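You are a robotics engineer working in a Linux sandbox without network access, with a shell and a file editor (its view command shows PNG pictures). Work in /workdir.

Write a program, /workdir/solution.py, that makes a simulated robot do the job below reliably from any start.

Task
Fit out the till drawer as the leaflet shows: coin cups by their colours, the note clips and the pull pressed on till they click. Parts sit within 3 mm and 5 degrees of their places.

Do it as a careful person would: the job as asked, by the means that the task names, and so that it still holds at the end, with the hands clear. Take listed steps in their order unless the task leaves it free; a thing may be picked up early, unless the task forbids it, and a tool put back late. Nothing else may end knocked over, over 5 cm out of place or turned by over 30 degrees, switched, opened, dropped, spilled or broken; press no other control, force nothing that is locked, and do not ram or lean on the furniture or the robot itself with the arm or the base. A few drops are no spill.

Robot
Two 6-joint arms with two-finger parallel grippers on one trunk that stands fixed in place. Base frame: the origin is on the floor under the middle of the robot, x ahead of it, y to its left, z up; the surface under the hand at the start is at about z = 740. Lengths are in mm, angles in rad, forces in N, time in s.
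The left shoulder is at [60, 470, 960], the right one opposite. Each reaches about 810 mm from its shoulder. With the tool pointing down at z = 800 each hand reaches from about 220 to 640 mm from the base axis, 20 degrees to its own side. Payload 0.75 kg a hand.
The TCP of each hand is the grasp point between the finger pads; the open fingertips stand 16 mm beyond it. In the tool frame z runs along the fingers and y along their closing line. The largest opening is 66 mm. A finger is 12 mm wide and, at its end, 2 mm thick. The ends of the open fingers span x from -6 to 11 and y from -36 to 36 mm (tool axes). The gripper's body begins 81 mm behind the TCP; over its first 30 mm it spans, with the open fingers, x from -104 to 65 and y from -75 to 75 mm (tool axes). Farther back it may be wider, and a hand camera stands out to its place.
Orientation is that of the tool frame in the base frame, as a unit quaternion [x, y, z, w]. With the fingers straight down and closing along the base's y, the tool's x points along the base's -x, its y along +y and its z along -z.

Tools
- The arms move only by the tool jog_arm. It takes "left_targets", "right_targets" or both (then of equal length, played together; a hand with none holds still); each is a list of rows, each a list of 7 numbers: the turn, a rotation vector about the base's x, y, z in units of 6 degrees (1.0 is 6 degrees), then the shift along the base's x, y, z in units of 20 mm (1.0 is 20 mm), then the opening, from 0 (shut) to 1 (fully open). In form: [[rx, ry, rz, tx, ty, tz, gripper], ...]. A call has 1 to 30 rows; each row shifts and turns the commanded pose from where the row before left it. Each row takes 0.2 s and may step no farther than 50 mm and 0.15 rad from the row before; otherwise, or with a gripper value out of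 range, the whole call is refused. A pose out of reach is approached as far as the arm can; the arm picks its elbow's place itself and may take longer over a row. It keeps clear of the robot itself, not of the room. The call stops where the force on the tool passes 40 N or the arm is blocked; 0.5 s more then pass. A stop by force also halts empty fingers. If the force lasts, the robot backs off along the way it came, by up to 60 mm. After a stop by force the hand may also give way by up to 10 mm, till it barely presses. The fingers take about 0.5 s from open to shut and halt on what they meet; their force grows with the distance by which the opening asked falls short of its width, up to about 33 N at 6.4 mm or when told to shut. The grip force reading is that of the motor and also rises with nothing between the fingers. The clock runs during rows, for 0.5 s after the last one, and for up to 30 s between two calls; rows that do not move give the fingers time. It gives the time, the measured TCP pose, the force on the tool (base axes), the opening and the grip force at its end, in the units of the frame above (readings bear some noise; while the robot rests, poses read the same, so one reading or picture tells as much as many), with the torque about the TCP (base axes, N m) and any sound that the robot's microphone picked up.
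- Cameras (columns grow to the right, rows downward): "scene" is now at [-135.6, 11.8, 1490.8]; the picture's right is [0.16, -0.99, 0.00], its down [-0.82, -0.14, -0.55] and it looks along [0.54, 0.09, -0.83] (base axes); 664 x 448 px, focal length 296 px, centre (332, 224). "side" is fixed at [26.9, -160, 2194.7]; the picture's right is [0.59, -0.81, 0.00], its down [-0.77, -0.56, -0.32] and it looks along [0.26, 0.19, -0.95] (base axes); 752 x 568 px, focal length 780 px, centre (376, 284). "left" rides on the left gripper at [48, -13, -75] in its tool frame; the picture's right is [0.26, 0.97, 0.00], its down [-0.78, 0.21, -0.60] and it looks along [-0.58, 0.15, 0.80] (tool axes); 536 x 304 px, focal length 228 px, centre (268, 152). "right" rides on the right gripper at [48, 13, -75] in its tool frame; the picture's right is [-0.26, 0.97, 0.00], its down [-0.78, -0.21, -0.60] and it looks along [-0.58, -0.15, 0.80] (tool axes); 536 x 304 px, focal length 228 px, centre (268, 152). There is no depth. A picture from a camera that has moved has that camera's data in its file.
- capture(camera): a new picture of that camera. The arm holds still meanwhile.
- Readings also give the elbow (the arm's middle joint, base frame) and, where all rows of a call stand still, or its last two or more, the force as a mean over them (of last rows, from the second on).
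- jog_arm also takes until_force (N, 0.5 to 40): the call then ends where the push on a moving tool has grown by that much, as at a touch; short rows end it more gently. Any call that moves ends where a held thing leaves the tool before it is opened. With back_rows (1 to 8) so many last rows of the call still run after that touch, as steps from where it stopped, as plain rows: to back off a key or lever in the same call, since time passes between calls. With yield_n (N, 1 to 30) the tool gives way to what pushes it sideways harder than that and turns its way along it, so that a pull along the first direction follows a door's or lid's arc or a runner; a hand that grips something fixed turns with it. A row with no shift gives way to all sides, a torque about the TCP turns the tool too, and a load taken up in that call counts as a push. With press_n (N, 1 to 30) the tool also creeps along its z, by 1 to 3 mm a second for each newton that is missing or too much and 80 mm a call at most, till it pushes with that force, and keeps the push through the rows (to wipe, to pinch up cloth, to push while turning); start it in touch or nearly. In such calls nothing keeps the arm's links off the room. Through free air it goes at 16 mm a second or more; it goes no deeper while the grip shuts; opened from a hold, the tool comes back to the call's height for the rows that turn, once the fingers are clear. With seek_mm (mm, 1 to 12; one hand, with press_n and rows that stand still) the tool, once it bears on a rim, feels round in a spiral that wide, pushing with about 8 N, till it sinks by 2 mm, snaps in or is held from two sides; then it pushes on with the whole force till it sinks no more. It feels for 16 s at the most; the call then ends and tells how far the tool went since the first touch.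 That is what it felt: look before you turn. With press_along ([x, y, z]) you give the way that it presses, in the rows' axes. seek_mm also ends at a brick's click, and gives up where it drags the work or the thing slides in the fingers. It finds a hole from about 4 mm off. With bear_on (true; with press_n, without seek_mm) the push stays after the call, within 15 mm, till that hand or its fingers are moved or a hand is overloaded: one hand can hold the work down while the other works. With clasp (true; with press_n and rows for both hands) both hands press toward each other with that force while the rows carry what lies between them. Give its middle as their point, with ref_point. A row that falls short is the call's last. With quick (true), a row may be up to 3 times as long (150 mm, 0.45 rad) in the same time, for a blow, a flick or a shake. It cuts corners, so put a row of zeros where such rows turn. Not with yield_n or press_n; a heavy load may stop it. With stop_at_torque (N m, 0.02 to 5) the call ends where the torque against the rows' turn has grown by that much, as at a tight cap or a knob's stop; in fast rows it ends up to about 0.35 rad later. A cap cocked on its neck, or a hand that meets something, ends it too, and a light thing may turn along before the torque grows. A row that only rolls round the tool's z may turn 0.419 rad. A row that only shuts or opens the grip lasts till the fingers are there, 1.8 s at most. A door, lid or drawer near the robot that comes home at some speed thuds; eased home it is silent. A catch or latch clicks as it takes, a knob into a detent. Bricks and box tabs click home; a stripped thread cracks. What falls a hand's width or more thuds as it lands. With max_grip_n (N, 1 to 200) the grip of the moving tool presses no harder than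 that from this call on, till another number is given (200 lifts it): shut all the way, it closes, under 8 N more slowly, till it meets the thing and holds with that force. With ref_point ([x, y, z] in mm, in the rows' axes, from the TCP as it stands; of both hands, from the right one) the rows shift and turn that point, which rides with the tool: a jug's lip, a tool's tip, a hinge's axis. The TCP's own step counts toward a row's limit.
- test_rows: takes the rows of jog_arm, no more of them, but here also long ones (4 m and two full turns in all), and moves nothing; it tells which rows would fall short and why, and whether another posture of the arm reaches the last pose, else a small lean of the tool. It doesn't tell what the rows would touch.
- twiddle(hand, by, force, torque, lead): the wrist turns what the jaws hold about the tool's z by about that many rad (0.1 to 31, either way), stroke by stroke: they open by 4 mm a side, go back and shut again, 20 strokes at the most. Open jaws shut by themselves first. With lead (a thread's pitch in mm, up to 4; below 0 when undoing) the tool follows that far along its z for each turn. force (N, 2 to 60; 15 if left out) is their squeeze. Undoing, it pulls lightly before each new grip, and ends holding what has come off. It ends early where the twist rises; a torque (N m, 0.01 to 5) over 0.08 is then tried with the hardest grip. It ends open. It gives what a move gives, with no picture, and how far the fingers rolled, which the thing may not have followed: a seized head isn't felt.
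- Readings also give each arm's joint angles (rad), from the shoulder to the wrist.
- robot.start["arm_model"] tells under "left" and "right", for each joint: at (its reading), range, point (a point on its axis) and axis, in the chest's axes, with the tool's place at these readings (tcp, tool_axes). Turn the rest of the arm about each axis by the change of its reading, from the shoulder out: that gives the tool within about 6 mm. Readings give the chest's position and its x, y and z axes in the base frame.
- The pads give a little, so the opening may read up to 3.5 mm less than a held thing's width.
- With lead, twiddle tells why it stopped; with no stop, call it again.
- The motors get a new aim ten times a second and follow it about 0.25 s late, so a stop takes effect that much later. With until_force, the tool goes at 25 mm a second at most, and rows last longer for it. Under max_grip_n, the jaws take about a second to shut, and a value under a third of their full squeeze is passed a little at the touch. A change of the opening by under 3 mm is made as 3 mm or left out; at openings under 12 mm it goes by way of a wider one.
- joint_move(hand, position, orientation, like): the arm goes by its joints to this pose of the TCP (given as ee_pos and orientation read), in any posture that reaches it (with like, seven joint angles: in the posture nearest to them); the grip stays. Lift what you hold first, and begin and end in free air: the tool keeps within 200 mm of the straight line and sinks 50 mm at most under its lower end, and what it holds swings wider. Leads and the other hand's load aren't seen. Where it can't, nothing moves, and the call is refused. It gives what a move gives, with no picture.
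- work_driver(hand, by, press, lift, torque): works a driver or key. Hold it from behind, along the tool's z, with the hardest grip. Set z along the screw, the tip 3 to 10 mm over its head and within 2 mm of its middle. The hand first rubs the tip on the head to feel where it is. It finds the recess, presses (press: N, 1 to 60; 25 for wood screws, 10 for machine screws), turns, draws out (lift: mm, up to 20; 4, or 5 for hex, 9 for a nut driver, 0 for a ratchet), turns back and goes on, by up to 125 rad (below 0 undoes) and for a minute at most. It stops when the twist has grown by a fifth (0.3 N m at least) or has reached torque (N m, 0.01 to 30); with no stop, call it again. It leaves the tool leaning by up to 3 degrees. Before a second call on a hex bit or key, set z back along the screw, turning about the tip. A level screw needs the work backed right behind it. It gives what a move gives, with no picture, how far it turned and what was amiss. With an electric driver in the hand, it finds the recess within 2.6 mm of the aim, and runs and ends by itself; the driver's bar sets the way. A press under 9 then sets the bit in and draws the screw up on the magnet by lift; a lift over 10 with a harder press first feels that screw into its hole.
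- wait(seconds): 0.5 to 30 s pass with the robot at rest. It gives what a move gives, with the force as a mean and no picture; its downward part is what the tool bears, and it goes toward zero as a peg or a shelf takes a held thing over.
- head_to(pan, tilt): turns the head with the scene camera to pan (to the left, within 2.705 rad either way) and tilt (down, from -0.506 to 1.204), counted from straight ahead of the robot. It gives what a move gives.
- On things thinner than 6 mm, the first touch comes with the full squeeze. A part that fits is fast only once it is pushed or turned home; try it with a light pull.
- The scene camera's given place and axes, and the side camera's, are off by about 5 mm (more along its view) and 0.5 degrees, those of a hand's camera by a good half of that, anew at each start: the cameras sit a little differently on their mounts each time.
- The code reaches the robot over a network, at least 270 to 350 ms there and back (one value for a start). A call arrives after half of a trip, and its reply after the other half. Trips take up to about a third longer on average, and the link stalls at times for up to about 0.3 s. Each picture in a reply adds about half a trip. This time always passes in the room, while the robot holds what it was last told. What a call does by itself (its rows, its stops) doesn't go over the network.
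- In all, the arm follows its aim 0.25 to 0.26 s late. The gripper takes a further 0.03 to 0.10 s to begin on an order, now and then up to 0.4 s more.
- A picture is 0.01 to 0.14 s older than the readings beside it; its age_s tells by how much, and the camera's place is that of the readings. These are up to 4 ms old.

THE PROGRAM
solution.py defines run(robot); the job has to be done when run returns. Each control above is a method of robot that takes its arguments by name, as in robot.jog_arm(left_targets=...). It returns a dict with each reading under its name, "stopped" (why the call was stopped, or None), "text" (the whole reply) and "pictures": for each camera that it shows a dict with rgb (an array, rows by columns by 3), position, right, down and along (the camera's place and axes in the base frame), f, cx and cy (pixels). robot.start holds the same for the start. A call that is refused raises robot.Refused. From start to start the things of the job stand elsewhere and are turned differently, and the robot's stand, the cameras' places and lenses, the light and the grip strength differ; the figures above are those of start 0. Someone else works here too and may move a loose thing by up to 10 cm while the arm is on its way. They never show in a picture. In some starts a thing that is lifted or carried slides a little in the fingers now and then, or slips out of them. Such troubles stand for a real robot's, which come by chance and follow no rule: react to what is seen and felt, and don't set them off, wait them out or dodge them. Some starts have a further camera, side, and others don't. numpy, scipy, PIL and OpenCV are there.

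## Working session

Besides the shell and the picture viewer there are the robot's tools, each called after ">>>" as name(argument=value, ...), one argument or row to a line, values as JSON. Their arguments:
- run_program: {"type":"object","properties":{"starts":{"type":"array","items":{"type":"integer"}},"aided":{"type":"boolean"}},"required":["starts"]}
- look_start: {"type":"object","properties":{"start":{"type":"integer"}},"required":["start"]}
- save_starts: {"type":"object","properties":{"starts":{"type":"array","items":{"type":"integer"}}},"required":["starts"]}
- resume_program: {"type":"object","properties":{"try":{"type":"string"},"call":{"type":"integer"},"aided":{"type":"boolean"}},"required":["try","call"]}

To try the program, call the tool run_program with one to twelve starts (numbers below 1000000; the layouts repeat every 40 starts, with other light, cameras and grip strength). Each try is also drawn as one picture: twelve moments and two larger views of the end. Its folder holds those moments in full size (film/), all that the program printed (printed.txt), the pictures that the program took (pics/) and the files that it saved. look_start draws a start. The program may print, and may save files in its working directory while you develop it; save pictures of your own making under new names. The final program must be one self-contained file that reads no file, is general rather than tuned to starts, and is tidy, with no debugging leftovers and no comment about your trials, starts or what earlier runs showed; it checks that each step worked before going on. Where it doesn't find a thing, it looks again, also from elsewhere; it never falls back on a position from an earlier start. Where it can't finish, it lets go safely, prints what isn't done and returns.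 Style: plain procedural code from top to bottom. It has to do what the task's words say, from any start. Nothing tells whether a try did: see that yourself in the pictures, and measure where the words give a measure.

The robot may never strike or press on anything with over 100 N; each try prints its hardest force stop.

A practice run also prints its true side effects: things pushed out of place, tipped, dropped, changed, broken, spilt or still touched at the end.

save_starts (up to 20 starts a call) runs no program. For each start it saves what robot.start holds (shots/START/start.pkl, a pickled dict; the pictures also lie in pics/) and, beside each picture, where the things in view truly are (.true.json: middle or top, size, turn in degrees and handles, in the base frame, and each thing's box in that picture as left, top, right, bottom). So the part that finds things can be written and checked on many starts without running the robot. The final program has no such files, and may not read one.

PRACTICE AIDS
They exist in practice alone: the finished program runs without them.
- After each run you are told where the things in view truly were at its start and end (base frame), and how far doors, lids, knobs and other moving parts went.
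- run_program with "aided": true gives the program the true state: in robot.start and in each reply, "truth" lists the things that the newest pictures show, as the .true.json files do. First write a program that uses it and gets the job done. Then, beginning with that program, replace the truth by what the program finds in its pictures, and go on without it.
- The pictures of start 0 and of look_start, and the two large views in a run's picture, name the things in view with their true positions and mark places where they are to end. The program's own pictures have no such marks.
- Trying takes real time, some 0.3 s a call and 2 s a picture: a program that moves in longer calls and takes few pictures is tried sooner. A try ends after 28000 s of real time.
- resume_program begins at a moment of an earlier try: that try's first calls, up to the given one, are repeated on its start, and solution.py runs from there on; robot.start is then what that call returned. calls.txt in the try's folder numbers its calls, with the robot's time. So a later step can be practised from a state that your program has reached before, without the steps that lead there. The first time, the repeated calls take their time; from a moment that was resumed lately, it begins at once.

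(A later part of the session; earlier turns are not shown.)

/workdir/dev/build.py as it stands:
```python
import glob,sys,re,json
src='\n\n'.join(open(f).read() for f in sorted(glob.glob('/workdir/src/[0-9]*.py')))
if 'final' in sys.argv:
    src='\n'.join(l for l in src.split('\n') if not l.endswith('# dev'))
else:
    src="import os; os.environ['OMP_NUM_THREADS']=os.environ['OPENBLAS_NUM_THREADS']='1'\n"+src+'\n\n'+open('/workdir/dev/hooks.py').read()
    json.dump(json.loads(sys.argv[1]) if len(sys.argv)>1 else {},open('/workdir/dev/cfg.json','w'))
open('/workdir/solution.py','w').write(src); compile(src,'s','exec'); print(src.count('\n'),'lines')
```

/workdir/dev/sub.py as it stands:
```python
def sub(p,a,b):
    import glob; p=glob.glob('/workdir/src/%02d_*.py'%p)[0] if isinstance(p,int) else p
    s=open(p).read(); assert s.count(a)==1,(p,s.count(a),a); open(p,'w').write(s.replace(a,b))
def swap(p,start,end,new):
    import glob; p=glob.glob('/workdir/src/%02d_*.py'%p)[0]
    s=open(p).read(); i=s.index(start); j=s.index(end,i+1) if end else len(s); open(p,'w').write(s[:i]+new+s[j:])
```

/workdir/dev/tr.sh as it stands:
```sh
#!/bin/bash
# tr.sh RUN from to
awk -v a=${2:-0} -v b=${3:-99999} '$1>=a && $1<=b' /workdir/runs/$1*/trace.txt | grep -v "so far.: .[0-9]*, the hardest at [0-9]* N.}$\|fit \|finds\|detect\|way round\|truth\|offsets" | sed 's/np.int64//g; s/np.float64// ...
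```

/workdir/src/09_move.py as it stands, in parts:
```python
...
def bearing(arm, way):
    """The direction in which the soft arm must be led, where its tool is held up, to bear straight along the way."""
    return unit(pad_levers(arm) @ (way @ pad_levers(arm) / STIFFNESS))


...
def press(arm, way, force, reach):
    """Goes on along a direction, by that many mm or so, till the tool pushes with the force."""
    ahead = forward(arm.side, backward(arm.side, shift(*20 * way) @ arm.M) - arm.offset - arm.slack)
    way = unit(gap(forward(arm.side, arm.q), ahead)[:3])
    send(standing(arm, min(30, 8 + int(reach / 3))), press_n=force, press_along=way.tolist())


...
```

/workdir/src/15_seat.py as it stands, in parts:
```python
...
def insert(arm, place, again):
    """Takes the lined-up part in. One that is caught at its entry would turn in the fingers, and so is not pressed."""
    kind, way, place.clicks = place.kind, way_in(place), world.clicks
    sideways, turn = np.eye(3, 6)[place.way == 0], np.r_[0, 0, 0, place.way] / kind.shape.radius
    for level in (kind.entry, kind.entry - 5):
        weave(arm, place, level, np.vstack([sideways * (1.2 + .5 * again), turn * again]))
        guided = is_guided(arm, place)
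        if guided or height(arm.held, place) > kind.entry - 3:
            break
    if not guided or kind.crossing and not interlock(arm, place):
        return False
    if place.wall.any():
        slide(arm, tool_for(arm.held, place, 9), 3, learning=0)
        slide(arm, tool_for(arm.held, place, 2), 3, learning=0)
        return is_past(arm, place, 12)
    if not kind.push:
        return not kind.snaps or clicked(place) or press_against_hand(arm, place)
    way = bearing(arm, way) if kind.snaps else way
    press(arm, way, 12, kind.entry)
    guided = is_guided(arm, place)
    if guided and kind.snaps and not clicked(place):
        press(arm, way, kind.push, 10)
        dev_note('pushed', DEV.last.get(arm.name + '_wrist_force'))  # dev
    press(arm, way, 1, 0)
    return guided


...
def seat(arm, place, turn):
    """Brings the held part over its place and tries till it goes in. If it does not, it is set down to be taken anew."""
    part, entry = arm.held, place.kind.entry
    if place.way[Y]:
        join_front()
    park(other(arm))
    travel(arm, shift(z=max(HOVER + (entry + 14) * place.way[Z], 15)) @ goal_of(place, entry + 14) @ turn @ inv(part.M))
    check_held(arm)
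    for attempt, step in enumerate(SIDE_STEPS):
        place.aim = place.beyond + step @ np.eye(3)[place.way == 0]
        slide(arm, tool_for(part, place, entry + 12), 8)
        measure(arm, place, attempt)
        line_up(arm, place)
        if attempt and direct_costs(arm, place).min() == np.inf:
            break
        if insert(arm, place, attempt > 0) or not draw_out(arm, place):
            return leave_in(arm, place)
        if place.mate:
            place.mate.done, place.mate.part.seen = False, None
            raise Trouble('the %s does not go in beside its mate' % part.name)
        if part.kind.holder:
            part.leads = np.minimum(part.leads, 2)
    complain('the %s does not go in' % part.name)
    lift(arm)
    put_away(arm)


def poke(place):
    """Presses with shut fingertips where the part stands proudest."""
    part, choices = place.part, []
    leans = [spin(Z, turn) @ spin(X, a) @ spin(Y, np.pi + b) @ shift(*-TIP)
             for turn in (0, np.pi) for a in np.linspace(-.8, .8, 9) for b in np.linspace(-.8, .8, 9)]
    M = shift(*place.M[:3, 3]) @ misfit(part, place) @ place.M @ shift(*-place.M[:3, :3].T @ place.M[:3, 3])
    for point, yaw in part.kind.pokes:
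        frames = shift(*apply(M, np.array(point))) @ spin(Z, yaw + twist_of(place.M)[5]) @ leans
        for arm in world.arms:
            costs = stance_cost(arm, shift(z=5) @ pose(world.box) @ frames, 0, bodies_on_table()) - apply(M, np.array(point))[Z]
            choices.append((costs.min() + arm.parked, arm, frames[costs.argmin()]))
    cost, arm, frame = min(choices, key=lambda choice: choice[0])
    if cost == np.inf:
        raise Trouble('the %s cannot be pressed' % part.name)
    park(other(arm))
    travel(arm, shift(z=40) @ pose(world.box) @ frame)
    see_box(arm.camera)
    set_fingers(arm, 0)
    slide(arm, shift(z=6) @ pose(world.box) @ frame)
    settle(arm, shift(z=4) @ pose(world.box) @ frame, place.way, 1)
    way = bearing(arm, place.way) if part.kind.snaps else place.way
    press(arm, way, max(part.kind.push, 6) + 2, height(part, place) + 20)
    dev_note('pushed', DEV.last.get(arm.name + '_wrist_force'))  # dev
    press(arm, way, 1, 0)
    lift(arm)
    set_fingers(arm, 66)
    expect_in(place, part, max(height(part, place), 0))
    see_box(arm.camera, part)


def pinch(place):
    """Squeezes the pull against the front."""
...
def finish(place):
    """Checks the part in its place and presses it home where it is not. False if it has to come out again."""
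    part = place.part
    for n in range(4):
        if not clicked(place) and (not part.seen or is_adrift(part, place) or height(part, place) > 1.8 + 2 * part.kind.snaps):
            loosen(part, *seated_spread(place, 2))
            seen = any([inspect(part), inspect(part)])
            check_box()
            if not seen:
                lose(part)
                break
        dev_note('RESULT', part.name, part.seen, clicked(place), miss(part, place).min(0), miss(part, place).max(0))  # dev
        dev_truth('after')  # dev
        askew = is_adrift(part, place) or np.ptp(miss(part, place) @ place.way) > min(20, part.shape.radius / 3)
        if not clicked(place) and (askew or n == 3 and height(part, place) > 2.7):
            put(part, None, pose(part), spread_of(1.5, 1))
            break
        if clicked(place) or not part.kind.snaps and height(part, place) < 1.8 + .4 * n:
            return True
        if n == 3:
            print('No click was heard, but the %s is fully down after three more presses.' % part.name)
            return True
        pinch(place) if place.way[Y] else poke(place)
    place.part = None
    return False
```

```bash
cd /workdir/dev && grep -h "stopped in row" ../runs/05[01]_*/trace.txt | grep reply | cut -c1-260; ./tr.sh 052_start160 170 200 150; ./tr.sh 052_start171 335 375 150
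```

```text
425 779   reply jog_arm stopped in row 5 (right hand): the held thing left the tool; the commanded pose is now the measured one {'stopped in row 5 (right hand)': 'the held thing left the tool; the commanded pose is now the measured one'}
442 815   reply jog_arm stopped in row 5 (right hand): the held thing left the tool; the commanded pose is now the measured one {'stopped in row 5 (right hand)': 'the held thing left the tool; the commanded pose is now the measured one'}
931 1808   reply jog_arm stopped in row 5 (left hand): the held thing left the tool; the commanded pose is now the measured one {'stopped in row 5 (left hand)': 'the held thing left the tool; the commanded pose is now the measured one'}
1213 2486   reply jog_arm stopped in row 6 (left hand): the arm was blocked; the commanded pose is now the measured one {'heard': 'snap', 'stopped in row 6 (left hand)': 'the arm was blocked; the commanded pose is now the measured one'}
1009 1981   reply jog_arm stopped in row 14 (left hand): the force on the tool passed its limit at 40 N (the readings are from after the stop); the commanded pose is now the measured one {'stopped in row 14 (left hand)': 'the force on the tool passed its limit
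1050 2209   reply jog_arm stopped in row 6 (right hand): the arm was blocked; the commanded pose is now the measured one {'heard': 'snap', 'stopped in row 6 (right hand)': 'the arm was blocked; the commanded pose is now the measured one'}
437 844   reply jog_arm stopped in row 6 (right hand): the held thing left the tool; the commanded pose is now the measured one {'stopped in row 6 (right hand)': 'the held thing left the tool; the commanded pose is now the measured one'}
170 360 doubt 0.41
172 363 aim [-0.43 -0.92 12.47] [ 0.03 -0.67 12.95]
174 366 aim [-0.81  0.15 13.8 ] [-0.63  0.24 14.03]
177 381 pressed 2.93 [-5.2, -3.4, 3.4]
178 381 height [-2.78 -1.32  2.57] [-2.19 -1.21  2.78]
179 384 pressed 3.15 [1.5, -0.9, 14.0]
180 384 height [-5.81 -1.45  1.05] [-4.29 -0.81  3.08]
181 388   reply jog_arm stopped in row 9 (right hand): the force on the tool passed its limit at 40 N (the readings are from after the stop); the comm
181 388 pushed [-0.1, -0.4, 0.0]
193 409 RESULT note clip True False [-15.47  -1.88  -0.75] [1.95 1.14 7.51]
199 424 pushed [1.8, -3.5, 31.8]
337 737 doubt 0.59
339 740 aim [ 1.28 -1.21 12.13] [ 1.6  -0.75 13.24]
341 744 aim [ 0.23  0.58 13.7 ] [ 0.25  0.59 13.74]
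344 759 pressed 3.85 [-3.0, -3.2, 1.6]
345 759 height [-2.58  0.53  3.38] [-2.28  0.9   4.33]
346 762 pressed 2.55 [-0.7, 1.3, 12.2]
347 762 height [-3.09  0.71  0.38] [-2.31  1.62  2.58]
348 766 pushed [-5.2, -3.1, 28.1]
350 770   reply jog_arm None {'right hand out of reach, approached as far as the arm can': "row 1 (row 1: the arm can't take that pose from this postu
354 775 RESULT note clip True False [-0.08 -0.14 -1.02] [ 0.36  0.21 -0.32]
362 797 pushed [-1.8, -3.6, 29.5]
366 803 RESULT note clip True False [-1.12 -0.01 -1.23] [-0.08  0.52 -0.36]
373 816   reply jog_arm None {'heard': 'snap'}
373 816 pushed [-4.8, -3.8, 30.0]
```

```bash
cd /workdir/dev && grep -h " reply " ../runs/0[3-5]*/trace.txt | grep -o "reply [a-z_]* .*heard': '[a-z, ]*'" | sed "s/\(reply [a-z_]*\).*heard/\1 heard/" | sort | uniq -c; grep -n "reply" hooks.py | head -20; for r in 04 05; do grep -l "RESULT \(note clip\|pull\)" ../runs/$r*/trace.txt | while read f; do awk -v f=$f '/ STEP /{if(n>=4)print f,s,n; n=0; s=$4} /RESULT (note clip|pull) [A-Za-z]* False/{n++}' $f; done; done
```

```text
      4 reply jog_arm heard': 'pop'
    370 reply jog_arm heard': 'snap'
     12 reply jog_arm heard': 'thud'
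      2 reply jog_arm heard': 'thud, thud'
      1 reply jog_arm heard': 'thud, thud, thud'
15:            if odd or r.get('stopped'): dev_note('  reply', name, r.get('stopped'), odd)
20:def dev_reply(arm, rows, reply): pass
24:def dev_snap(camera, reply):
25:    DEV.n += 1; DEV.shot = reply['pictures'][camera.name]; DEV.truth = reply.get('truth'); os.makedirs('v', exist_ok=True)
../runs/043_start114/trace.txt 17 8
../runs/047_start124/trace.txt 15 26
../runs/047_start126/trace.txt 16 29
../runs/047_start130/trace.txt 17 15
```

```bash
cd /workdir/dev && python3 - <<'E'
from sub import *
sub(15, '''    way = bearing(arm, way) if kind.snaps else way
    press(arm, way, 12''', '''    press(arm, way, 12''')
sub(15, '''def poke(place):
    """Presses with shut fingertips where the part stands proudest."""''', '''def poke(place, force):
    """Presses with shut fingertips where the part stands proudest."""''')
sub(15, 'press(arm, way, max(part.kind.push, 6) + 2, height', 'press(arm, way, force, height')
sub(15, '''        pinch(place) if place.way[Y] else poke(place)
''', '''        if place.way[Y]:
            pinch(place)
        else:
            poke(place, max(part.kind.push, 6) + 2 + 2 * n)
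''')
E
cd /workdir && python3 dev/build.py '{"limit":800,"fails":1}'
```

```text
2792 lines
```

>>> run_program(
  starts=[162,169,170,171,172,173,174,175,176,177,178,179],
  aided=true,
)

```text
start 162: the program ran to its end; ended at 2198 s after 1050 calls; force stops 0; side effects: none; picture: runs/053_start162/film.png
truly, at the start (base frame, mm): till drawer box middle [483.0, -128.0, 767.0], turned 167.0 degrees; long divider middle [403.0, -370.0, 757.0], turned -5.0 degrees; long divider middle [400.0, -407.0, 757.0], turned -5.0 degrees; short divider middle [397.0, -445.0, 757.0], turned -5.0 degrees; short divider middle [394.0, -483.0, 757.0], turned -5.0 degrees; short divider middle [391.0, -521.0, 757.0], turned -5.0 degrees; oak front middle [407.0, -327.0, 767.0], turned 175.0 degrees; coin cup middle [385.0, 243.0, 760.0], turned -85.0 degrees; coin cup middle [356.0, 325.0, 760.0], turned -4.0 degrees; coin cup middle [423.0, 53.0, 760.0], turned 62.0 degrees; coin cup middle [320.0, 165.0, 760.0], turned -104.0 degrees; coin cup middle [436.0, 377.0, 760.0], turned -80.0 degrees; coin cup middle [292.0, 301.0, 760.0], turned 32.0 degrees; coin cup middle [323.0, 95.0, 760.0], turned -76.0 degrees; coin cup middle [474.0, 207.0, 760.0], turned -159.0 degrees; brass pull middle [283.0, -28.0, 748.0], turned -83.0 degrees
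truly, at the end (base frame, mm): till drawer box middle [410.0, -85.0, 767.0], turned 175.0 degrees; long divider middle [413.0, -60.0, 761.0], turned -5.0 degrees; long divider middle [418.0, -4.0, 761.0], turned 175.0 degrees; short divider middle [338.0, -84.0, 761.0], turned -95.0 degrees; short divider middle [481.0, -97.0, 761.0], turned -95.0 degrees; short divider middle [410.0, -91.0, 761.0], turned -95.0 degrees; oak front middle [420.0, 20.0, 771.0], turned 175.0 degrees; coin cup middle [539.0, -43.0, 768.0], turned -5.0 degrees; coin cup middle [467.0, -37.0, 768.0], turned 175.0 degrees; coin cup middle [507.0, -40.0, 768.0], turned 174.0 degrees; coin cup middle [396.0, -30.0, 768.0], turned 175.0 degrees; coin cup middle [363.0, -27.0, 768.0], turned 175.0 degrees; coin cup middle [435.0, -34.0, 768.0], turned 175.0 degrees; coin cup middle [291.0, -21.0, 768.0], turned -5.0 degrees; coin cup middle [323.0, -23.0, 768.0], turned 175.0 degrees; brass pull middle [421.0, 33.0, 771.0], turned 175.0 degrees
SURVEY t=159 b 6 d 6 d 6 d? 6 d 6 d? 6 f 6 c 3 c 3 c 4 c 4 c 2 c 4 c 5 c 4 p 5 unknown: []
0:326 1:439 2:539 3:636 4:732 5:855 6:1047 7:1159 8:1244 9:1335 10:1419 11:1489 12:1639 13:1715 14:1805 15:1900 16:1997 17:2096 18:2190

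start 169: the program ran to its end; ended at 2367 s after 1185 calls; force stops 0; side effects: none; picture: runs/053_start169/film.png
truly, at the start (base frame, mm): till drawer box middle [499.0, -26.0, 767.0], turned -87.0 degrees; long divider middle [454.0, -291.0, 757.0], turned 3.0 degrees; long divider middle [456.0, -329.0, 757.0], turned 3.0 degrees; short divider middle [458.0, -367.0, 757.0], turned 3.0 degrees; short divider middle [460.0, -405.0, 757.0], turned 3.0 degrees; short divider middle [462.0, -443.0, 757.0], turned 3.0 degrees; oak front middle [452.0, -248.0, 767.0], turned -177.0 degrees; coin cup middle [474.0, 201.0, 760.0], turned -109.0 degrees; coin cup middle [302.0, 374.0, 760.0], turned 113.0 degrees; coin cup middle [375.0, 168.0, 760.0], turned 5.0 degrees; coin cup middle [393.0, 301.0, 760.0], turned 92.0 degrees; coin cup middle [414.0, 486.0, 760.0], turned 179.0 degrees; coin cup middle [298.0, 269.0, 760.0], turned -92.0 degrees; coin cup middle [292.0, 160.0, 760.0], turned -4.0 degrees; coin cup middle [376.0, 247.0, 760.0], turned -87.0 degrees; brass pull middle [299.0, 72.0, 748.0], turned -71.0 degrees
truly, at the end (base frame, mm): till drawer box middle [408.0, -42.0, 767.0], turned -73.0 degrees; long divider middle [383.0, -49.0, 761.0], turned 107.0 degrees; long divider middle [330.0, -65.0, 761.0], turned 107.0 degrees; short divider middle [392.0, 29.0, 761.0], turned 17.0 degrees; short divider middle [413.0, -40.0, 761.0], turned 17.0 degrees; short divider middle [434.0, -109.0, 761.0], turned 17.0 degrees; oak front middle [307.0, -72.0, 771.0], turned -73.0 degrees; coin cup middle [329.0, 31.0, 768.0], turned -73.0 degrees; coin cup middle [320.0, 62.0, 768.0], turned 107.0 degrees; coin cup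 middle [341.0, -7.0, 768.0], turned 107.0 degrees; coin cup middle [351.0, -38.0, 768.0], turned 107.0 degrees; coin cup middle [371.0, -107.0, 768.0], turned -73.0 degrees; coin cup middle [362.0, -76.0, 768.0], turned -73.0 degrees; coin cup middle [383.0, -145.0, 768.0], turned -73.0 degrees; coin cup middle [393.0, -176.0, 768.0], turned -73.0 degrees; brass pull middle [295.0, -76.0, 771.0], turned 107.0 degrees
SURVEY t=170 b 4 d 5 d 4 d? 4 d? 4 d? 4 f? 4 c 5 c 4 c 4 c 4 c 4 c 4 c 4 c 4 p 5 unknown: []
0:309 1:381 2:483 3:568 4:652 5:726 6:953 7:1029 8:1128 9:1200 10:1495 11:1589 12:1663 13:1769 14:1832 15:1892 16:1978 17:2086 18:2358

start 170: the program ran to its end; ended at 2000 s after 970 calls; force stops 0; side effects: none; picture: runs/053_start170/film.png
truly, at the start (base frame, mm): till drawer box middle [481.0, -107.0, 767.0], turned -16.0 degrees; long divider middle [390.0, -330.0, 757.0], turned -5.0 degrees; long divider middle [386.0, -368.0, 757.0], turned -5.0 degrees; short divider middle [383.0, -406.0, 757.0], turned -5.0 degrees; short divider middle [395.0, -445.0, 757.0], turned -5.0 degrees; short divider middle [376.0, -481.0, 757.0], turned -5.0 degrees; oak front middle [394.0, -287.0, 767.0], turned 175.0 degrees; coin cup middle [392.0, 320.0, 760.0], turned -120.0 degrees; coin cup middle [320.0, 463.0, 760.0], turned 90.0 degrees; coin cup middle [454.0, 95.0, 760.0], turned 17.0 degrees; coin cup middle [383.0, 112.0, 760.0], turned -122.0 degrees; coin cup middle [396.0, 425.0, 760.0], turned 75.0 degrees; coin cup middle [308.0, 223.0, 760.0], turned -64.0 degrees; coin cup middle [282.0, 132.0, 760.0], turned -134.0 degrees; coin cup middle [424.0, 208.0, 760.0], turned -112.0 degrees; brass pull middle [274.0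, 30.0, 748.0], turned -76.0 degrees
truly, at the end (base frame, mm): till drawer box middle [479.0, -109.0, 767.0], turned -25.0 degrees; long divider middle [469.0, -131.0, 761.0], turned -25.0 degrees; long divider middle [445.0, -182.0, 761.0], turned -25.0 degrees; short divider middle [481.0, -103.0, 761.0], turned 65.0 degrees; short divider middle [547.0, -134.0, 761.0], turned 65.0 degrees; short divider middle [416.0, -73.0, 761.0], turned 65.0 degrees; oak front middle [436.0, -204.0, 771.0], turned -25.0 degrees; coin cup middle [373.0, -119.0, 768.0], turned -25.0 degrees; coin cup middle [409.0, -135.0, 768.0], turned -25.0 degrees; coin cup middle [344.0, -105.0, 768.0], turned 155.0 degrees; coin cup middle [438.0, -149.0, 768.0], turned 155.0 degrees; coin cup middle [504.0, -178.0, 768.0], turned -25.0 degrees; coin cup middle [474.0, -165.0, 768.0], turned 155.0 degrees; coin cup middle [570.0, -209.0, 768.0], turned 155.0 degrees; coin cup middle [540.0, -195.0, 768.0], turned -25.0 degrees; brass pull middle [431.0, -216.0, 771.0], turned -25.0 degrees
SURVEY t=144 b 1 d 1 d 3 d? 1 d? 2 d? 2 f? 1 c 2 c 1 c 2 c 2 c 1 c 1 c 1 c 1 p 1 unknown: []
0:304 1:364 2:454 3:563 4:661 5:744 6:833 7:923 8:1035 9:1105 10:1220 11:1322 12:1435 13:1545 14:1611 15:1680 16:1786 17:1911 18:1989

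start 171: the program ran to its end; ended at 1966 s after 939 calls; force stops 0; side effects: none; picture: runs/053_start171/film.png
truly, at the start (base frame, mm): till drawer box middle [550.0, 66.0, 767.0], turned -80.0 degrees; long divider middle [499.0, -188.0, 757.0], turned 6.0 degrees; long divider middle [503.0, -226.0, 757.0], turned 6.0 degrees; short divider middle [508.0, -264.0, 757.0], turned 6.0 degrees; short divider middle [512.0, -302.0, 757.0], turned 6.0 degrees; short divider middle [516.0, -339.0, 757.0], turned 6.0 degrees; oak front middle [494.0, -146.0, 767.0], turned -174.0 degrees; coin cup middle [371.0, 400.0, 760.0], turned -163.0 degrees; coin cup middle [318.0, 584.0, 760.0], turned -76.0 degrees; coin cup middle [370.0, 275.0, 760.0], turned -100.0 degrees; coin cup middle [287.0, 356.0, 760.0], turned -86.0 degrees; coin cup middle [428.0, 531.0, 760.0], turned -12.0 degrees; coin cup middle [301.0, 489.0, 760.0], turned -149.0 degrees; coin cup middle [298.0, 243.0, 760.0], turned -20.0 degrees; coin cup middle [364.0, 331.0, 760.0], turned -86.0 degrees; brass pull middle [340.0, 144.0, 748.0], turned -69.0 degrees
truly, at the end (base frame, mm): till drawer box middle [435.0, 50.0, 767.0], turned -77.0 degrees; long divider middle [355.0, 32.0, 761.0], turned 103.0 degrees; long divider middle [410.0, 45.0, 761.0], turned 103.0 degrees; short divider middle [440.0, 51.0, 761.0], turned 13.0 degrees; short divider middle [424.0, 122.0, 761.0], turned 13.0 degrees; short divider middle [456.0, -19.0, 761.0], turned 13.0 degrees; oak front middle [332.0, 28.0, 771.0], turned -77.0 degrees; coin cup middle [355.0, 160.0, 768.0], turned 103.0 degrees; coin cup middle [371.0, 90.0, 768.0], turned 103.0 degrees; coin cup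 middle [362.0, 128.0, 768.0], turned -77.0 degrees; coin cup middle [394.0, -12.0, 768.0], turned 102.0 degrees; coin cup middle [378.0, 58.0, 768.0], turned -77.0 degrees; coin cup middle [387.0, 20.0, 768.0], turned 103.0 degrees; coin cup middle [403.0, -51.0, 768.0], turned -77.0 degrees; coin cup middle [410.0, -83.0, 768.0], turned -78.0 degrees; brass pull middle [319.0, 25.0, 771.0], turned 103.0 degrees
SURVEY t=139 b 1 d 1 d 2 d? 2 d? 1 d? 2 f? 1 c 0 c 2 c 1 c 1 c 1 c 1 c 0 c 1 p 1 unknown: []
0:273 1:337 2:486 3:585 4:684 5:777 6:853 7:923 8:999 9:1068 10:1143 11:1247 12:1330 13:1436 14:1490 15:1610 16:1745 17:1846 18:1955

start 172: the program ran to its end; ended at 1971 s after 939 calls; force stops 0; side effects: none; picture: runs/053_start172/film.png
truly, at the start (base frame, mm): till drawer box middle [492.0, -15.0, 767.0], turned -70.0 degrees; long divider middle [397.0, -262.0, 757.0], turned -3.0 degrees; long divider middle [395.0, -300.0, 757.0], turned -3.0 degrees; short divider middle [393.0, -338.0, 757.0], turned -3.0 degrees; short divider middle [374.0, -375.0, 757.0], turned -3.0 degrees; short divider middle [388.0, -414.0, 757.0], turned -3.0 degrees; oak front middle [400.0, -219.0, 767.0], turned 177.0 degrees; coin cup middle [346.0, 313.0, 760.0], turned 114.0 degrees; coin cup middle [305.0, 420.0, 760.0], turned -76.0 degrees; coin cup middle [381.0, 233.0, 760.0], turned -95.0 degrees; coin cup middle [303.0, 225.0, 760.0], turned -180.0 degrees; coin cup middle [453.0, 528.0, 760.0], turned 143.0 degrees; coin cup middle [267.0, 337.0, 760.0], turned -121.0 degrees; coin cup middle [272.0, 103.0, 760.0], turned 157.0 degrees; coin cup middle [416.0, 327.0, 760.0], turned -6.0 degrees; brass pull middle [259.0, -28.0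, 748.0], turned -73.0 degrees
truly, at the end (base frame, mm): till drawer box middle [400.0, 28.0, 767.0], turned -69.0 degrees; long divider middle [376.0, 20.0, 761.0], turned 111.0 degrees; long divider middle [324.0, 0.0, 761.0], turned 111.0 degrees; short divider middle [405.0, 31.0, 761.0], turned 20.0 degrees; short divider middle [380.0, 98.0, 761.0], turned 20.0 degrees; short divider middle [430.0, -37.0, 761.0], turned 20.0 degrees; oak front middle [301.0, -8.0, 771.0], turned -69.0 degrees; coin cup middle [306.0, 126.0, 768.0], turned 111.0 degrees; coin cup middle [331.0, 59.0, 768.0], turned -69.0 degrees; coin cup middle [317.0, 96.0, 768.0], turned -69.0 degrees; coin cup middle [357.0, -8.0, 768.0], turned 111.0 degrees; coin cup middle [342.0, 29.0, 768.0], turned 111.0 degrees; coin cup middle [368.0, -39.0, 768.0], turned -69.0 degrees; coin cup middle [382.0, -77.0, 768.0], turned -69.0 degrees; coin cup middle [394.0, -107.0, 768.0], turned 111.0 degrees; brass pull middle [289.0, -13.0, 771.0], turned -69.0 degrees
SURVEY t=143 b 3 d 4 d 3 d? 4 d? 4 d 4 f 4 c 3 c 2 c 3 c 2 c 3 c 2 c 3 c 3 p 2 unknown: []
0:353 1:413 2:515 3:624 4:808 5:900 6:974 7:1064 8:1139 9:1213 10:1280 11:1346 12:1430 13:1514 14:1570 15:1691 16:1792 17:1890 18:1960

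start 173: the program ran to its end; ended at 2132 s after 995 calls; force stops 0; side effects: none; picture: runs/053_start173/film.png
truly, at the start (base frame, mm): till drawer box middle [464.0, -10.0, 767.0], turned 10.0 degrees; long divider middle [374.0, -245.0, 757.0], turned -6.0 degrees; long divider middle [370.0, -282.0, 757.0], turned -6.0 degrees; short divider middle [366.0, -320.0, 757.0], turned -6.0 degrees; short divider middle [362.0, -358.0, 757.0], turned -6.0 degrees; short divider middle [358.0, -396.0, 757.0], turned -6.0 degrees; oak front middle [379.0, -202.0, 767.0], turned 174.0 degrees; coin cup middle [487.0, 398.0, 760.0], turned 13.0 degrees; coin cup middle [284.0, 481.0, 760.0], turned -30.0 degrees; coin cup middle [412.0, 195.0, 760.0], turned -103.0 degrees; coin cup middle [288.0, 311.0, 760.0], turned 165.0 degrees; coin cup middle [503.0, 467.0, 760.0], turned 116.0 degrees; coin cup middle [408.0, 387.0, 760.0], turned -38.0 degrees; coin cup middle [341.0, 223.0, 760.0], turned -121.0 degrees; coin cup middle [367.0, 298.0, 760.0], turned -90.0 degrees; brass pull middle [251.0, 57.0, 748.0], turned -112.0 degrees
truly, at the end (base frame, mm): till drawer box middle [456.0, 48.0, 767.0], turned -12.0 degrees; long divider middle [438.0, -31.0, 761.0], turned -12.0 degrees; long divider middle [450.0, 24.0, 761.0], turned 168.0 degrees; short divider middle [387.0, 69.0, 761.0], turned 77.0 degrees; short divider middle [457.0, 54.0, 761.0], turned 77.0 degrees; short divider middle [527.0, 38.0, 761.0], turned 77.0 degrees; oak front middle [434.0, -54.0, 771.0], turned -12.0 degrees; coin cup middle [323.0, 23.0, 768.0], turned -12.0 degrees; coin cup middle [393.0, 8.0, 768.0], turned 168.0 degrees; coin cup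 middle [354.0, 16.0, 768.0], turned -12.0 degrees; coin cup middle [425.0, 0.0, 768.0], turned -12.0 degrees; coin cup middle [495.0, -15.0, 768.0], turned -12.0 degrees; coin cup middle [463.0, -8.0, 768.0], turned 167.0 degrees; coin cup middle [566.0, -31.0, 768.0], turned -12.0 degrees; coin cup middle [534.0, -23.0, 768.0], turned 167.0 degrees; brass pull middle [431.0, -67.0, 771.0], turned -12.0 degrees
SURVEY t=140 b 6 d 5 d 4 d? 4 d? 5 d? 6 f? 4 c 9 c 10 c 6 c 7 c 10 c 9 c 6 c 7 p 3 unknown: []
0:273 1:377 2:474 3:615 4:719 5:820 6:901 7:976 8:1047 9:1151 10:1257 11:1344 12:1439 13:1517 14:1615 15:1745 16:1879 17:2031 18:2121

start 174: the program ran to its end; ended at 2489 s after 1237 calls; force stops 0; side effects: none; picture: runs/053_start174/film.png
truly, at the start (base frame, mm): till drawer box middle [399.0, 43.0, 767.0], turned -85.0 degrees; long divider middle [378.0, -203.0, 757.0], turned 0.0 degrees; long divider middle [379.0, -241.0, 757.0], turned 0.0 degrees; short divider middle [379.0, -279.0, 757.0], turned 0.0 degrees; short divider middle [379.0, -317.0, 757.0], turned 0.0 degrees; short divider middle [379.0, -355.0, 757.0], turned 0.0 degrees; oak front middle [378.0, -160.0, 767.0], turned -180.0 degrees; coin cup middle [320.0, 431.0, 760.0], turned -136.0 degrees; coin cup middle [293.0, 539.0, 760.0], turned -147.0 degrees; coin cup middle [351.0, 242.0, 760.0], turned 110.0 degrees; coin cup middle [261.0, 351.0, 760.0], turned 29.0 degrees; coin cup middle [360.0, 540.0, 760.0], turned -91.0 degrees; coin cup middle [231.0, 426.0, 760.0], turned -17.0 degrees; coin cup middle [272.0, 251.0, 760.0], turned -106.0 degrees; coin cup middle [346.0, 315.0, 760.0], turned -99.0 degrees; brass pull middle [216.0, 148.0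, 748.0], turned -93.0 degrees
truly, at the end (base frame, mm): till drawer box middle [418.0, 56.0, 767.0], turned -76.0 degrees; long divider middle [339.0, 37.0, 761.0], turned 104.0 degrees; long divider middle [394.0, 50.0, 761.0], turned 104.0 degrees; short divider middle [424.0, 58.0, 761.0], turned 13.0 degrees; short divider middle [407.0, 128.0, 761.0], turned 14.0 degrees; short divider middle [441.0, -12.0, 761.0], turned 14.0 degrees; oak front middle [316.0, 31.0, 771.0], turned -76.0 degrees; coin cup middle [354.0, 95.0, 768.0], turned 104.0 degrees; coin cup middle [337.0, 164.0, 768.0], turned 104.0 degrees; coin cup middle [344.0, 133.0, 768.0], turned 103.0 degrees; coin cup middle [361.0, 63.0, 768.0], turned -76.0 degrees; coin cup middle [371.0, 25.0, 768.0], turned 104.0 degrees; coin cup middle [378.0, -7.0, 768.0], turned -77.0 degrees; coin cup middle [396.0, -78.0, 768.0], turned -76.0 degrees; coin cup middle [388.0, -45.0, 768.0], turned -76.0 degrees; brass pull middle [303.0, 28.0, 771.0], turned 104.0 degrees
SURVEY t=472 b 3 d 6 d 4 d 4 d 5 d 5 f 4 c 1 c 1 c 2 c 1 c 1 c 1 c 2 c 2 brass pull MISSING unknown: ['pull']
0:815 1:878 2:1007 3:1097 4:1186 5:1259 6:1341 7:1407 8:1481 9:1554 10:1626 11:1707 12:1775 13:1860 14:1916 15:2033 16:2165 17:2274 18:2480

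start 175: the program ran to its end; ended at 1872 s after 900 calls; force stops 0; side effects: none; picture: runs/053_start175/film.png
truly, at the start (base frame, mm): till drawer box middle [537.0, 59.0, 767.0], turned 92.0 degrees; long divider middle [502.0, -206.0, 757.0], turned 6.0 degrees; long divider middle [506.0, -244.0, 757.0], turned 6.0 degrees; short divider middle [510.0, -282.0, 757.0], turned 6.0 degrees; short divider middle [514.0, -320.0, 757.0], turned 6.0 degrees; short divider middle [518.0, -357.0, 757.0], turned 6.0 degrees; oak front middle [504.0, -163.0, 767.0], turned -174.0 degrees; coin cup middle [383.0, 397.0, 760.0], turned -125.0 degrees; coin cup middle [426.0, 561.0, 760.0], turned 179.0 degrees; coin cup middle [424.0, 272.0, 760.0], turned -92.0 degrees; coin cup middle [311.0, 318.0, 760.0], turned -81.0 degrees; coin cup middle [336.0, 486.0, 760.0], turned 141.0 degrees; coin cup middle [289.0, 403.0, 760.0], turned 48.0 degrees; coin cup middle [353.0, 174.0, 760.0], turned -114.0 degrees; coin cup middle [398.0, 336.0, 760.0], turned -80.0 degrees; brass pull middle [319.0, 34.0, 748.0], turned -80.0 degrees
truly, at the end (base frame, mm): till drawer box middle [394.0, 93.0, 767.0], turned 97.0 degrees; long divider middle [419.0, 96.0, 761.0], turned 97.0 degrees; long divider middle [475.0, 102.0, 761.0], turned 97.0 degrees; short divider middle [388.0, 92.0, 761.0], turned -173.0 degrees; short divider middle [380.0, 163.0, 761.0], turned -173.0 degrees; short divider middle [397.0, 20.0, 761.0], turned -173.0 degrees; oak front middle [499.0, 105.0, 771.0], turned 97.0 degrees; coin cup middle [383.0, 397.0, 760.0], turned -125.0 degrees; coin cup middle [462.0, -22.0, 768.0], turned -82.0 degrees; coin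 cup middle [436.0, 455.0, 760.0], turned 7.0 degrees; coin cup middle [311.0, 318.0, 760.0], turned -81.0 degrees; coin cup middle [336.0, 486.0, 760.0], turned 141.0 degrees; coin cup middle [289.0, 403.0, 760.0], turned 48.0 degrees; coin cup middle [505.0, 562.0, 760.0], turned 14.0 degrees; coin cup middle [398.0, 336.0, 760.0], turned -80.0 degrees; brass pull middle [321.0, 563.0, 748.0], turned 34.0 degrees
SURVEY t=138 b 8 d 10 d 10 d? 9 d? 10 d? 10 f 10 c 9 c 10 c 10 c 9 c 9 c 9 c 9 c 9 p 8 unknown: []
0:417 1:559 2:669 3:798 4:946 5:1064 6!!:1867

start 176: the program ran to its end; ended at 2116 s after 1040 calls; force stops 0; side effects: none; picture: runs/053_start176/film.png
truly, at the start (base frame, mm): till drawer box middle [483.0, -106.0, 767.0], turned -6.0 degrees; long divider middle [393.0, -364.0, 757.0], turned -6.0 degrees; long divider middle [387.0, -402.0, 757.0], turned -6.0 degrees; short divider middle [385.0, -440.0, 757.0], turned -6.0 degrees; short divider middle [381.0, -478.0, 757.0], turned -6.0 degrees; short divider middle [376.0, -515.0, 757.0], turned -6.0 degrees; oak front middle [396.0, -265.0, 763.0], turned 178.0 degrees; coin cup middle [450.0, 267.0, 760.0], turned -99.0 degrees; coin cup middle [462.0, 351.0, 760.0], turned 80.0 degrees; coin cup middle [437.0, 64.0, 760.0], turned -95.0 degrees; coin cup middle [307.0, 173.0, 760.0], turned -115.0 degrees; coin cup middle [368.0, 392.0, 760.0], turned 162.0 degrees; coin cup middle [342.0, 245.0, 760.0], turned -103.0 degrees; coin cup middle [309.0, 108.0, 760.0], turned 79.0 degrees; coin cup middle [519.0, 53.0, 760.0], turned 80.0 degrees; brass pull middle [288.0, -61.0, 748.0], turned -81.0 degrees
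truly, at the end (base frame, mm): till drawer box middle [444.0, -22.0, 767.0], turned -38.0 degrees; long divider middle [393.0, -86.0, 761.0], turned 142.0 degrees; long divider middle [428.0, -42.0, 761.0], turned 142.0 degrees; short divider middle [447.0, -18.0, 761.0], turned 52.0 degrees; short divider middle [504.0, -62.0, 761.0], turned 52.0 degrees; short divider middle [390.0, 27.0, 761.0], turned 52.0 degrees; oak front middle [378.0, -105.0, 771.0], turned -38.0 degrees; coin cup middle [313.0, 13.0, 768.0], turned -38.0 degrees; coin cup middle [338.0, -7.0, 768.0], turned 142.0 degrees; coin cup middle [369.0, -31.0, 768.0], turned -38.0 degrees; coin cup middle [426.0, -76.0, 768.0], turned 142.0 degrees; coin cup middle [394.0, -51.0, 768.0], turned -38.0 degrees; coin cup middle [451.0, -96.0, 768.0], turned 142.0 degrees; coin cup middle [508.0, -141.0, 768.0], turned -39.0 degrees; coin cup middle [482.0, -121.0, 768.0], turned -38.0 degrees; brass pull middle [370.0, -115.0, 771.0], turned -38.0 degrees
SURVEY t=146 b 1 d? 2 d 1 d? 2 d? 1 d? 2 f 1 c 3 c 3 c 3 c 3 c 3 c 3 c 3 c 2 p 2 unknown: []
0:475 1:529 2:613 3:706 4:797 5:873 6:952 7:1019 8:1092 9:1184 10:1283 11:1378 12:1553 13:1630 14:1685 15:1786 16:1942 17:2032 18:2106

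start 177: the program ran to its end; ended at 1824 s after 878 calls; force stops 0; side effects: none; picture: runs/053_start177/film.png
truly, at the start (base frame, mm): till drawer box middle [443.0, 4.0, 767.0], turned -90.0 degrees; long divider middle [386.0, -243.0, 757.0], turned -7.0 degrees; long divider middle [381.0, -281.0, 757.0], turned -7.0 degrees; short divider middle [377.0, -318.0, 757.0], turned -7.0 degrees; short divider middle [372.0, -356.0, 757.0], turned -7.0 degrees; short divider middle [368.0, -394.0, 757.0], turned -7.0 degrees; oak front middle [391.0, -200.0, 767.0], turned 173.0 degrees; coin cup middle [420.0, 401.0, 760.0], turned -122.0 degrees; coin cup middle [296.0, 449.0, 760.0], turned -24.0 degrees; coin cup middle [406.0, 226.0, 760.0], turned -125.0 degrees; coin cup middle [302.0, 305.0, 760.0], turned -105.0 degrees; coin cup middle [398.0, 497.0, 760.0], turned 116.0 degrees; coin cup middle [317.0, 369.0, 760.0], turned -69.0 degrees; coin cup middle [295.0, 227.0, 760.0], turned -87.0 degrees; coin cup middle [442.0, 336.0, 760.0], turned -95.0 degrees; brass pull middle [261.0, 72.0, 748.0], turned -99.0 degrees
truly, at the end (base frame, mm): till drawer box middle [469.0, 20.0, 767.0], turned -70.0 degrees; long divider middle [445.0, 12.0, 761.0], turned 110.0 degrees; long divider middle [393.0, -8.0, 761.0], turned 110.0 degrees; short divider middle [474.0, 23.0, 761.0], turned 20.0 degrees; short divider middle [449.0, 90.0, 761.0], turned 20.0 degrees; short divider middle [499.0, -45.0, 761.0], turned 20.0 degrees; oak front middle [370.0, -16.0, 771.0], turned -70.0 degrees; coin cup middle [387.0, 88.0, 768.0], turned 110.0 degrees; coin cup middle [375.0, 119.0, 768.0], turned -70.0 degrees; coin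 cup middle [400.0, 51.0, 768.0], turned -70.0 degrees; coin cup middle [437.0, -47.0, 768.0], turned 110.0 degrees; coin cup middle [425.0, -16.0, 768.0], turned 110.0 degrees; coin cup middle [411.0, 21.0, 768.0], turned -70.0 degrees; coin cup middle [451.0, -84.0, 768.0], turned 111.0 degrees; coin cup middle [462.0, -115.0, 768.0], turned 111.0 degrees; brass pull middle [358.0, -20.0, 771.0], turned -70.0 degrees
SURVEY t=147 b 2 d 2 d 2 d? 4 d? 4 d? 3 f? 3 c 4 c 5 c 3 c 3 c 5 c 4 c 3 c 2 p 2 unknown: []
0:248 1:357 2:441 3:550 4:660 5:737 6:814 7:917 8:990 9:1063 10:1135 11:1263 12:1341 13:1421 14:1480 15:1550 16:1640 17:1738 18:1814

start 178: the program ran to its end; ended at 2144 s after 1026 calls; force stops 1, the hardest at 43 N; side effects: none; picture: runs/053_start178/film.png
truly, at the start (base frame, mm): till drawer box middle [457.0, -137.0, 767.0], turned 169.0 degrees; long divider middle [375.0, -381.0, 757.0], turned -6.0 degrees; long divider middle [386.0, -420.0, 757.0], turned -5.0 degrees; short divider middle [368.0, -456.0, 757.0], turned -6.0 degrees; short divider middle [364.0, -494.0, 757.0], turned -6.0 degrees; short divider middle [361.0, -532.0, 757.0], turned -6.0 degrees; oak front middle [421.0, -290.0, 763.0], turned 174.0 degrees; coin cup middle [416.0, 218.0, 760.0], turned -104.0 degrees; coin cup middle [320.0, 341.0, 760.0], turned -127.0 degrees; coin cup middle [395.0, 58.0, 760.0], turned 6.0 degrees; coin cup middle [276.0, 152.0, 760.0], turned -82.0 degrees; coin cup middle [480.0, 359.0, 760.0], turned 171.0 degrees; coin cup middle [293.0, 244.0, 760.0], turned -155.0 degrees; coin cup middle [320.0, 55.0, 760.0], turned 94.0 degrees; coin cup middle [371.0, 157.0, 760.0], turned -99.0 degrees; brass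 pull middle [245.0, -63.0, 748.0], turned -92.0 degrees
truly, at the end (base frame, mm): till drawer box middle [431.0, -119.0, 767.0], turned 175.0 degrees; long divider middle [433.0, -94.0, 761.0], turned -5.0 degrees; long divider middle [437.0, -38.0, 761.0], turned 175.0 degrees; short divider middle [502.0, -130.0, 761.0], turned -95.0 degrees; short divider middle [359.0, -119.0, 761.0], turned -95.0 degrees; short divider middle [431.0, -125.0, 761.0], turned -95.0 degrees; oak front middle [440.0, -14.0, 771.0], turned 175.0 degrees; coin cup middle [488.0, -70.0, 768.0], turned -5.0 degrees; coin cup middle [527.0, -73.0, 768.0], turned 175.0 degrees; coin cup middle [559.0, -76.0, 768.0], turned 176.0 degrees; coin cup middle [455.0, -67.0, 768.0], turned 175.0 degrees; coin cup middle [416.0, -64.0, 768.0], turned -5.0 degrees; coin cup middle [384.0, -62.0, 768.0], turned -5.0 degrees; coin cup middle [311.0, -56.0, 768.0], turned -4.0 degrees; coin cup middle [344.0, -58.0, 768.0], turned 175.0 degrees; brass pull middle [441.0, -1.0, 771.0], turned 175.0 degrees
SURVEY t=147 b 1 d 1 d 2 d? 1 d? 1 d? 1 f 1 c 1 c 1 c 1 c 2 c 2 c 1 c 1 c 1 p 1 unknown: []
0:273 1:343 2:446 3:534 4:631 5:719 6:833 7:938 8:1068 9:1180 10:1274 11:1411 12:1482 13:1567 14:1659 15:1742 16:1930 17:2028 18:2135

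start 179: the program ran to its end; ended at 2049 s after 982 calls; force stops 0; side effects: none; picture: runs/053_start179/film.png
truly, at the start (base frame, mm): till drawer box middle [558.0, 57.0, 767.0], turned -86.0 degrees; long divider middle [534.0, -227.0, 757.0], turned 4.0 degrees; long divider middle [536.0, -265.0, 757.0], turned 4.0 degrees; short divider middle [539.0, -303.0, 757.0], turned 4.0 degrees; short divider middle [541.0, -341.0, 757.0], turned 4.0 degrees; short divider middle [544.0, -379.0, 757.0], turned 4.0 degrees; oak front middle [639.0, -128.0, 763.0], turned 180.0 degrees; coin cup middle [460.0, 381.0, 760.0], turned 60.0 degrees; coin cup middle [354.0, 507.0, 760.0], turned 18.0 degrees; coin cup middle [446.0, 237.0, 760.0], turned -84.0 degrees; coin cup middle [340.0, 274.0, 760.0], turned -12.0 degrees; coin cup middle [442.0, 530.0, 760.0], turned 162.0 degrees; coin cup middle [373.0, 423.0, 760.0], turned 128.0 degrees; coin cup middle [378.0, 176.0, 760.0], turned -42.0 degrees; coin cup middle [411.0, 302.0, 760.0], turned 47.0 degrees; brass pull middle [409.0, 38.0, 748.0], turned -87.0 degrees
truly, at the end (base frame, mm): till drawer box middle [465.0, 72.0, 767.0], turned -84.0 degrees; long divider middle [439.0, 70.0, 761.0], turned 96.0 degrees; long divider middle [384.0, 64.0, 761.0], turned 96.0 degrees; short divider middle [463.0, 145.0, 761.0], turned 6.0 degrees; short divider middle [477.0, 1.0, 761.0], turned 6.0 degrees; short divider middle [470.0, 73.0, 761.0], turned 6.0 degrees; oak front middle [360.0, 61.0, 771.0], turned -84.0 degrees; coin cup middle [402.0, 158.0, 768.0], turned -84.0 degrees; coin cup middle [399.0, 191.0, 768.0], turned -84.0 degrees; coin cup middle [406.0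, 120.0, 768.0], turned -84.0 degrees; coin cup middle [409.0, 87.0, 768.0], turned -84.0 degrees; coin cup middle [413.0, 48.0, 768.0], turned 96.0 degrees; coin cup middle [416.0, 16.0, 768.0], turned -84.0 degrees; coin cup middle [421.0, -24.0, 768.0], turned -84.0 degrees; coin cup middle [424.0, -57.0, 768.0], turned 96.0 degrees; brass pull middle [347.0, 60.0, 771.0], turned 96.0 degrees
SURVEY t=144 b 10 d 8 d 9 d? 8 d? 9 d 9 f? 9 c? 10 c 10 c 10 c 9 c 10 c 10 c 10 c 10 p 10 unknown: []
0:330 1:412 2:546 3:685 4:775 5:857 6:938 7:1014 8:1092 9:1167 10:1248 11:1332 12:1405 13:1485 14:1545 15:1669 16:1824 17:1933 18:2039
```

```bash
cd /workdir/dev; python3 st.py 053 | grep '!\|STUCK\|NUDGE' | cut -c1-420; ./tr.sh 053_start175 505 640 150 | head -60
```

```text
169 -3 [20]!the box has been moved! c c c c c c
169 18 @1038 L10 a2 -8/-8 -20/-20 a3 -6/-6 -20/-20 a3 -5/-5 -21/-20 a3 [1119]!the pull does not go in! L10 R10 a2 -1/-0 P12 *snap 1/1 R(-0/0)
170 0 @97 R6 [115]!the box is not where it! a2 36/39 R(0/1)
171 13 @635 L49=0.0 [644]!the fingers did not close on! [648]!the grey cup is not where! c L49 a2 31/31 16/16 1/1 R(-1/1)
173 -2 @66 [75]!the fingers met something on the! SLID4
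173 14 @692 [700]!the fingers met something on the! L16.4=18.6 a3 2/3 -2/-2 *snap R(-0/1)
173 17 @871 [882]!the fingers met something on the! L16.4 R2.7 L16.4 a3 2/3 1/2 *snap R(0/1)
174 0 @281 R6 a1 34/40 25/43 54/72 a4 33/43 53/63 a3 26/44 55/71 a1 [367]!the long divider does not go! R6 a2 36/38 R(0/1)
176 -2 @65 L49 L32 [104]!the grey cup is not where! c L49 R10 SLID1 SLID3
176 16 @868 L16.4=19.0 [879]!the fingers did not close on! L16.4 L16.4=16.3 R20 L16.4 a3 1/1 -0/0 *snap R(-0/0)
177 7 @396 L49 [404]!a part slipped out of the! c L49 a3 32/33 23/23 5/7 R(-1/1)
178 11 @606 [616]!the yellow cup is not where! c L49 a3 33/34 15/16 1/1 R(-1/1)
179 16 @800 [805]!the note clip is not where! c L16.4 R2.7 L16.4 a4 2/2 0/2 *snap R(-0/0)
508 1082 closed left red cup 49 48.2
509 1084 direct [ inf 1.38]
509 1084 change 13.96 9.03
513 1092 doubt 0.44
515 1096 aim [ 4.83  5.5  41.33] [ 5.35  6.   41.85]
517 1099 aim [ 7.21 -2.4  43.43] [ 7.37 -2.25 43.69]
519 1102 aim [ 5.88 -1.01 42.37] [ 6.07 -0.86 42.56]
522 1117 pressed 30.66 [-7.2, 6.3, 1.1]
523 1117 height [ 1.5   1.5  29.96] [ 2.91  1.74 31.26]
527 1134 pressed 15.59 [-6.3, 7.1, 1.3]
528 1134 height [ 0.32  0.44 14.62] [ 1.08  0.64 15.38]
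530 1138 pressed 1.08 [-0.3, 1.0, 2.8]
531 1138 height [-0.39 -0.98  0.95] [ 0.48 -0.58  1.45]
540 1153 RESULT red cup True False [ 0.77 -1.19  0.17] [ 2.02 -0.47  1.59]
540 1153 pick cost 3.69 ['red cup', 'left'] [(261), 13]
548 1172 closed left red cup 49 48.8
550 1174 pressed 50.99 None
551 1174 height [ 0.37 -1.67 44.04] [ 3.29  1.22 49.53]
552 1178 direct [ inf 0.84]
552 1178 change 13.97 9.05
556 1182 doubt 0.33
558 1185 aim [ 6.71  1.01 42.86] [ 6.85  1.19 43.03]
560 1188 aim [ 6.9   0.1  42.78] [ 7.23  0.28 43.19]
562 1191 aim [ 6.23  0.32 44.07] [ 6.24  0.33 44.08]
565 1206 pressed 30.47 [-5.7, 5.9, 1.3]
566 1206 height [ 3.25  0.47 29.85] [ 4.    0.98 30.93]
570 1223 pressed 16.67 [-5.6, 6.4, 0.9]
571 1223 height [ 1.16 -2.01 16.39] [ 2.17 -1.61 17.31]
573 1227 pressed 4.25 [-1.5, 5.2, 6.0]
574 1227 height [-1.45 -1.82  4.3 ] [-0.12 -1.54  5.2 ]
583 1242 RESULT red cup True False [-0.72 -2.5  -0.38] [3.79 0.36 4.14]
583 1242 pick cost 3.83 ['red cup', 'left'] [(261), 13]
591 1256 closed left red cup 49 48.6
593 1258 pressed 50.37 None
594 1258 height [ 2.35 -2.72 41.33] [ 7.9   1.78 48.53]
596 1261 pressed 59.67 None
597 1261 height [ 3.36 -2.81 52.73] [ 7.94  1.66 59.06]
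598 1265 direct [ inf 0.87]
598 1265 change 13.98 9.05
602 1269 doubt 0.34
604 1272 aim [ 6.37 -0.75 40.71] [ 6.6  -0.33 41.13]
606 1275 aim [ 6.1  -0.03 44.04] [ 6.57  0.24 44.28]
609 1290 pressed 30.87 [-5.3, 5.5, 1.5]
610 1290 height [ 2.58  0.8  30.86] [ 2.84  1.01 30.99]
614 1307 pressed 25.34 [-6.0, 8.6, 7.5]
615 1307 height [-1.3  -1.12 25.05] [-1.01 -1.07 25.24]
619 1324 pressed 16.4 [-4.7, 6.8, 1.3]
620 1324 height [ 0.13 -2.04 16.55] [ 1.17 -1.72 17.13]
622 1328 pressed 5.65 [0.0, 2.9, 5.4]
623 1328 height [-0.72 -1.92  5.94] [-0.14 -1.69  6.26]
633 1347 RESULT red cup True False [-0.28 -0.6  -0.4 ] [1.17 1.27 2.26]
639 1361 pushed [-5.8, -4.8, 9.5]
```

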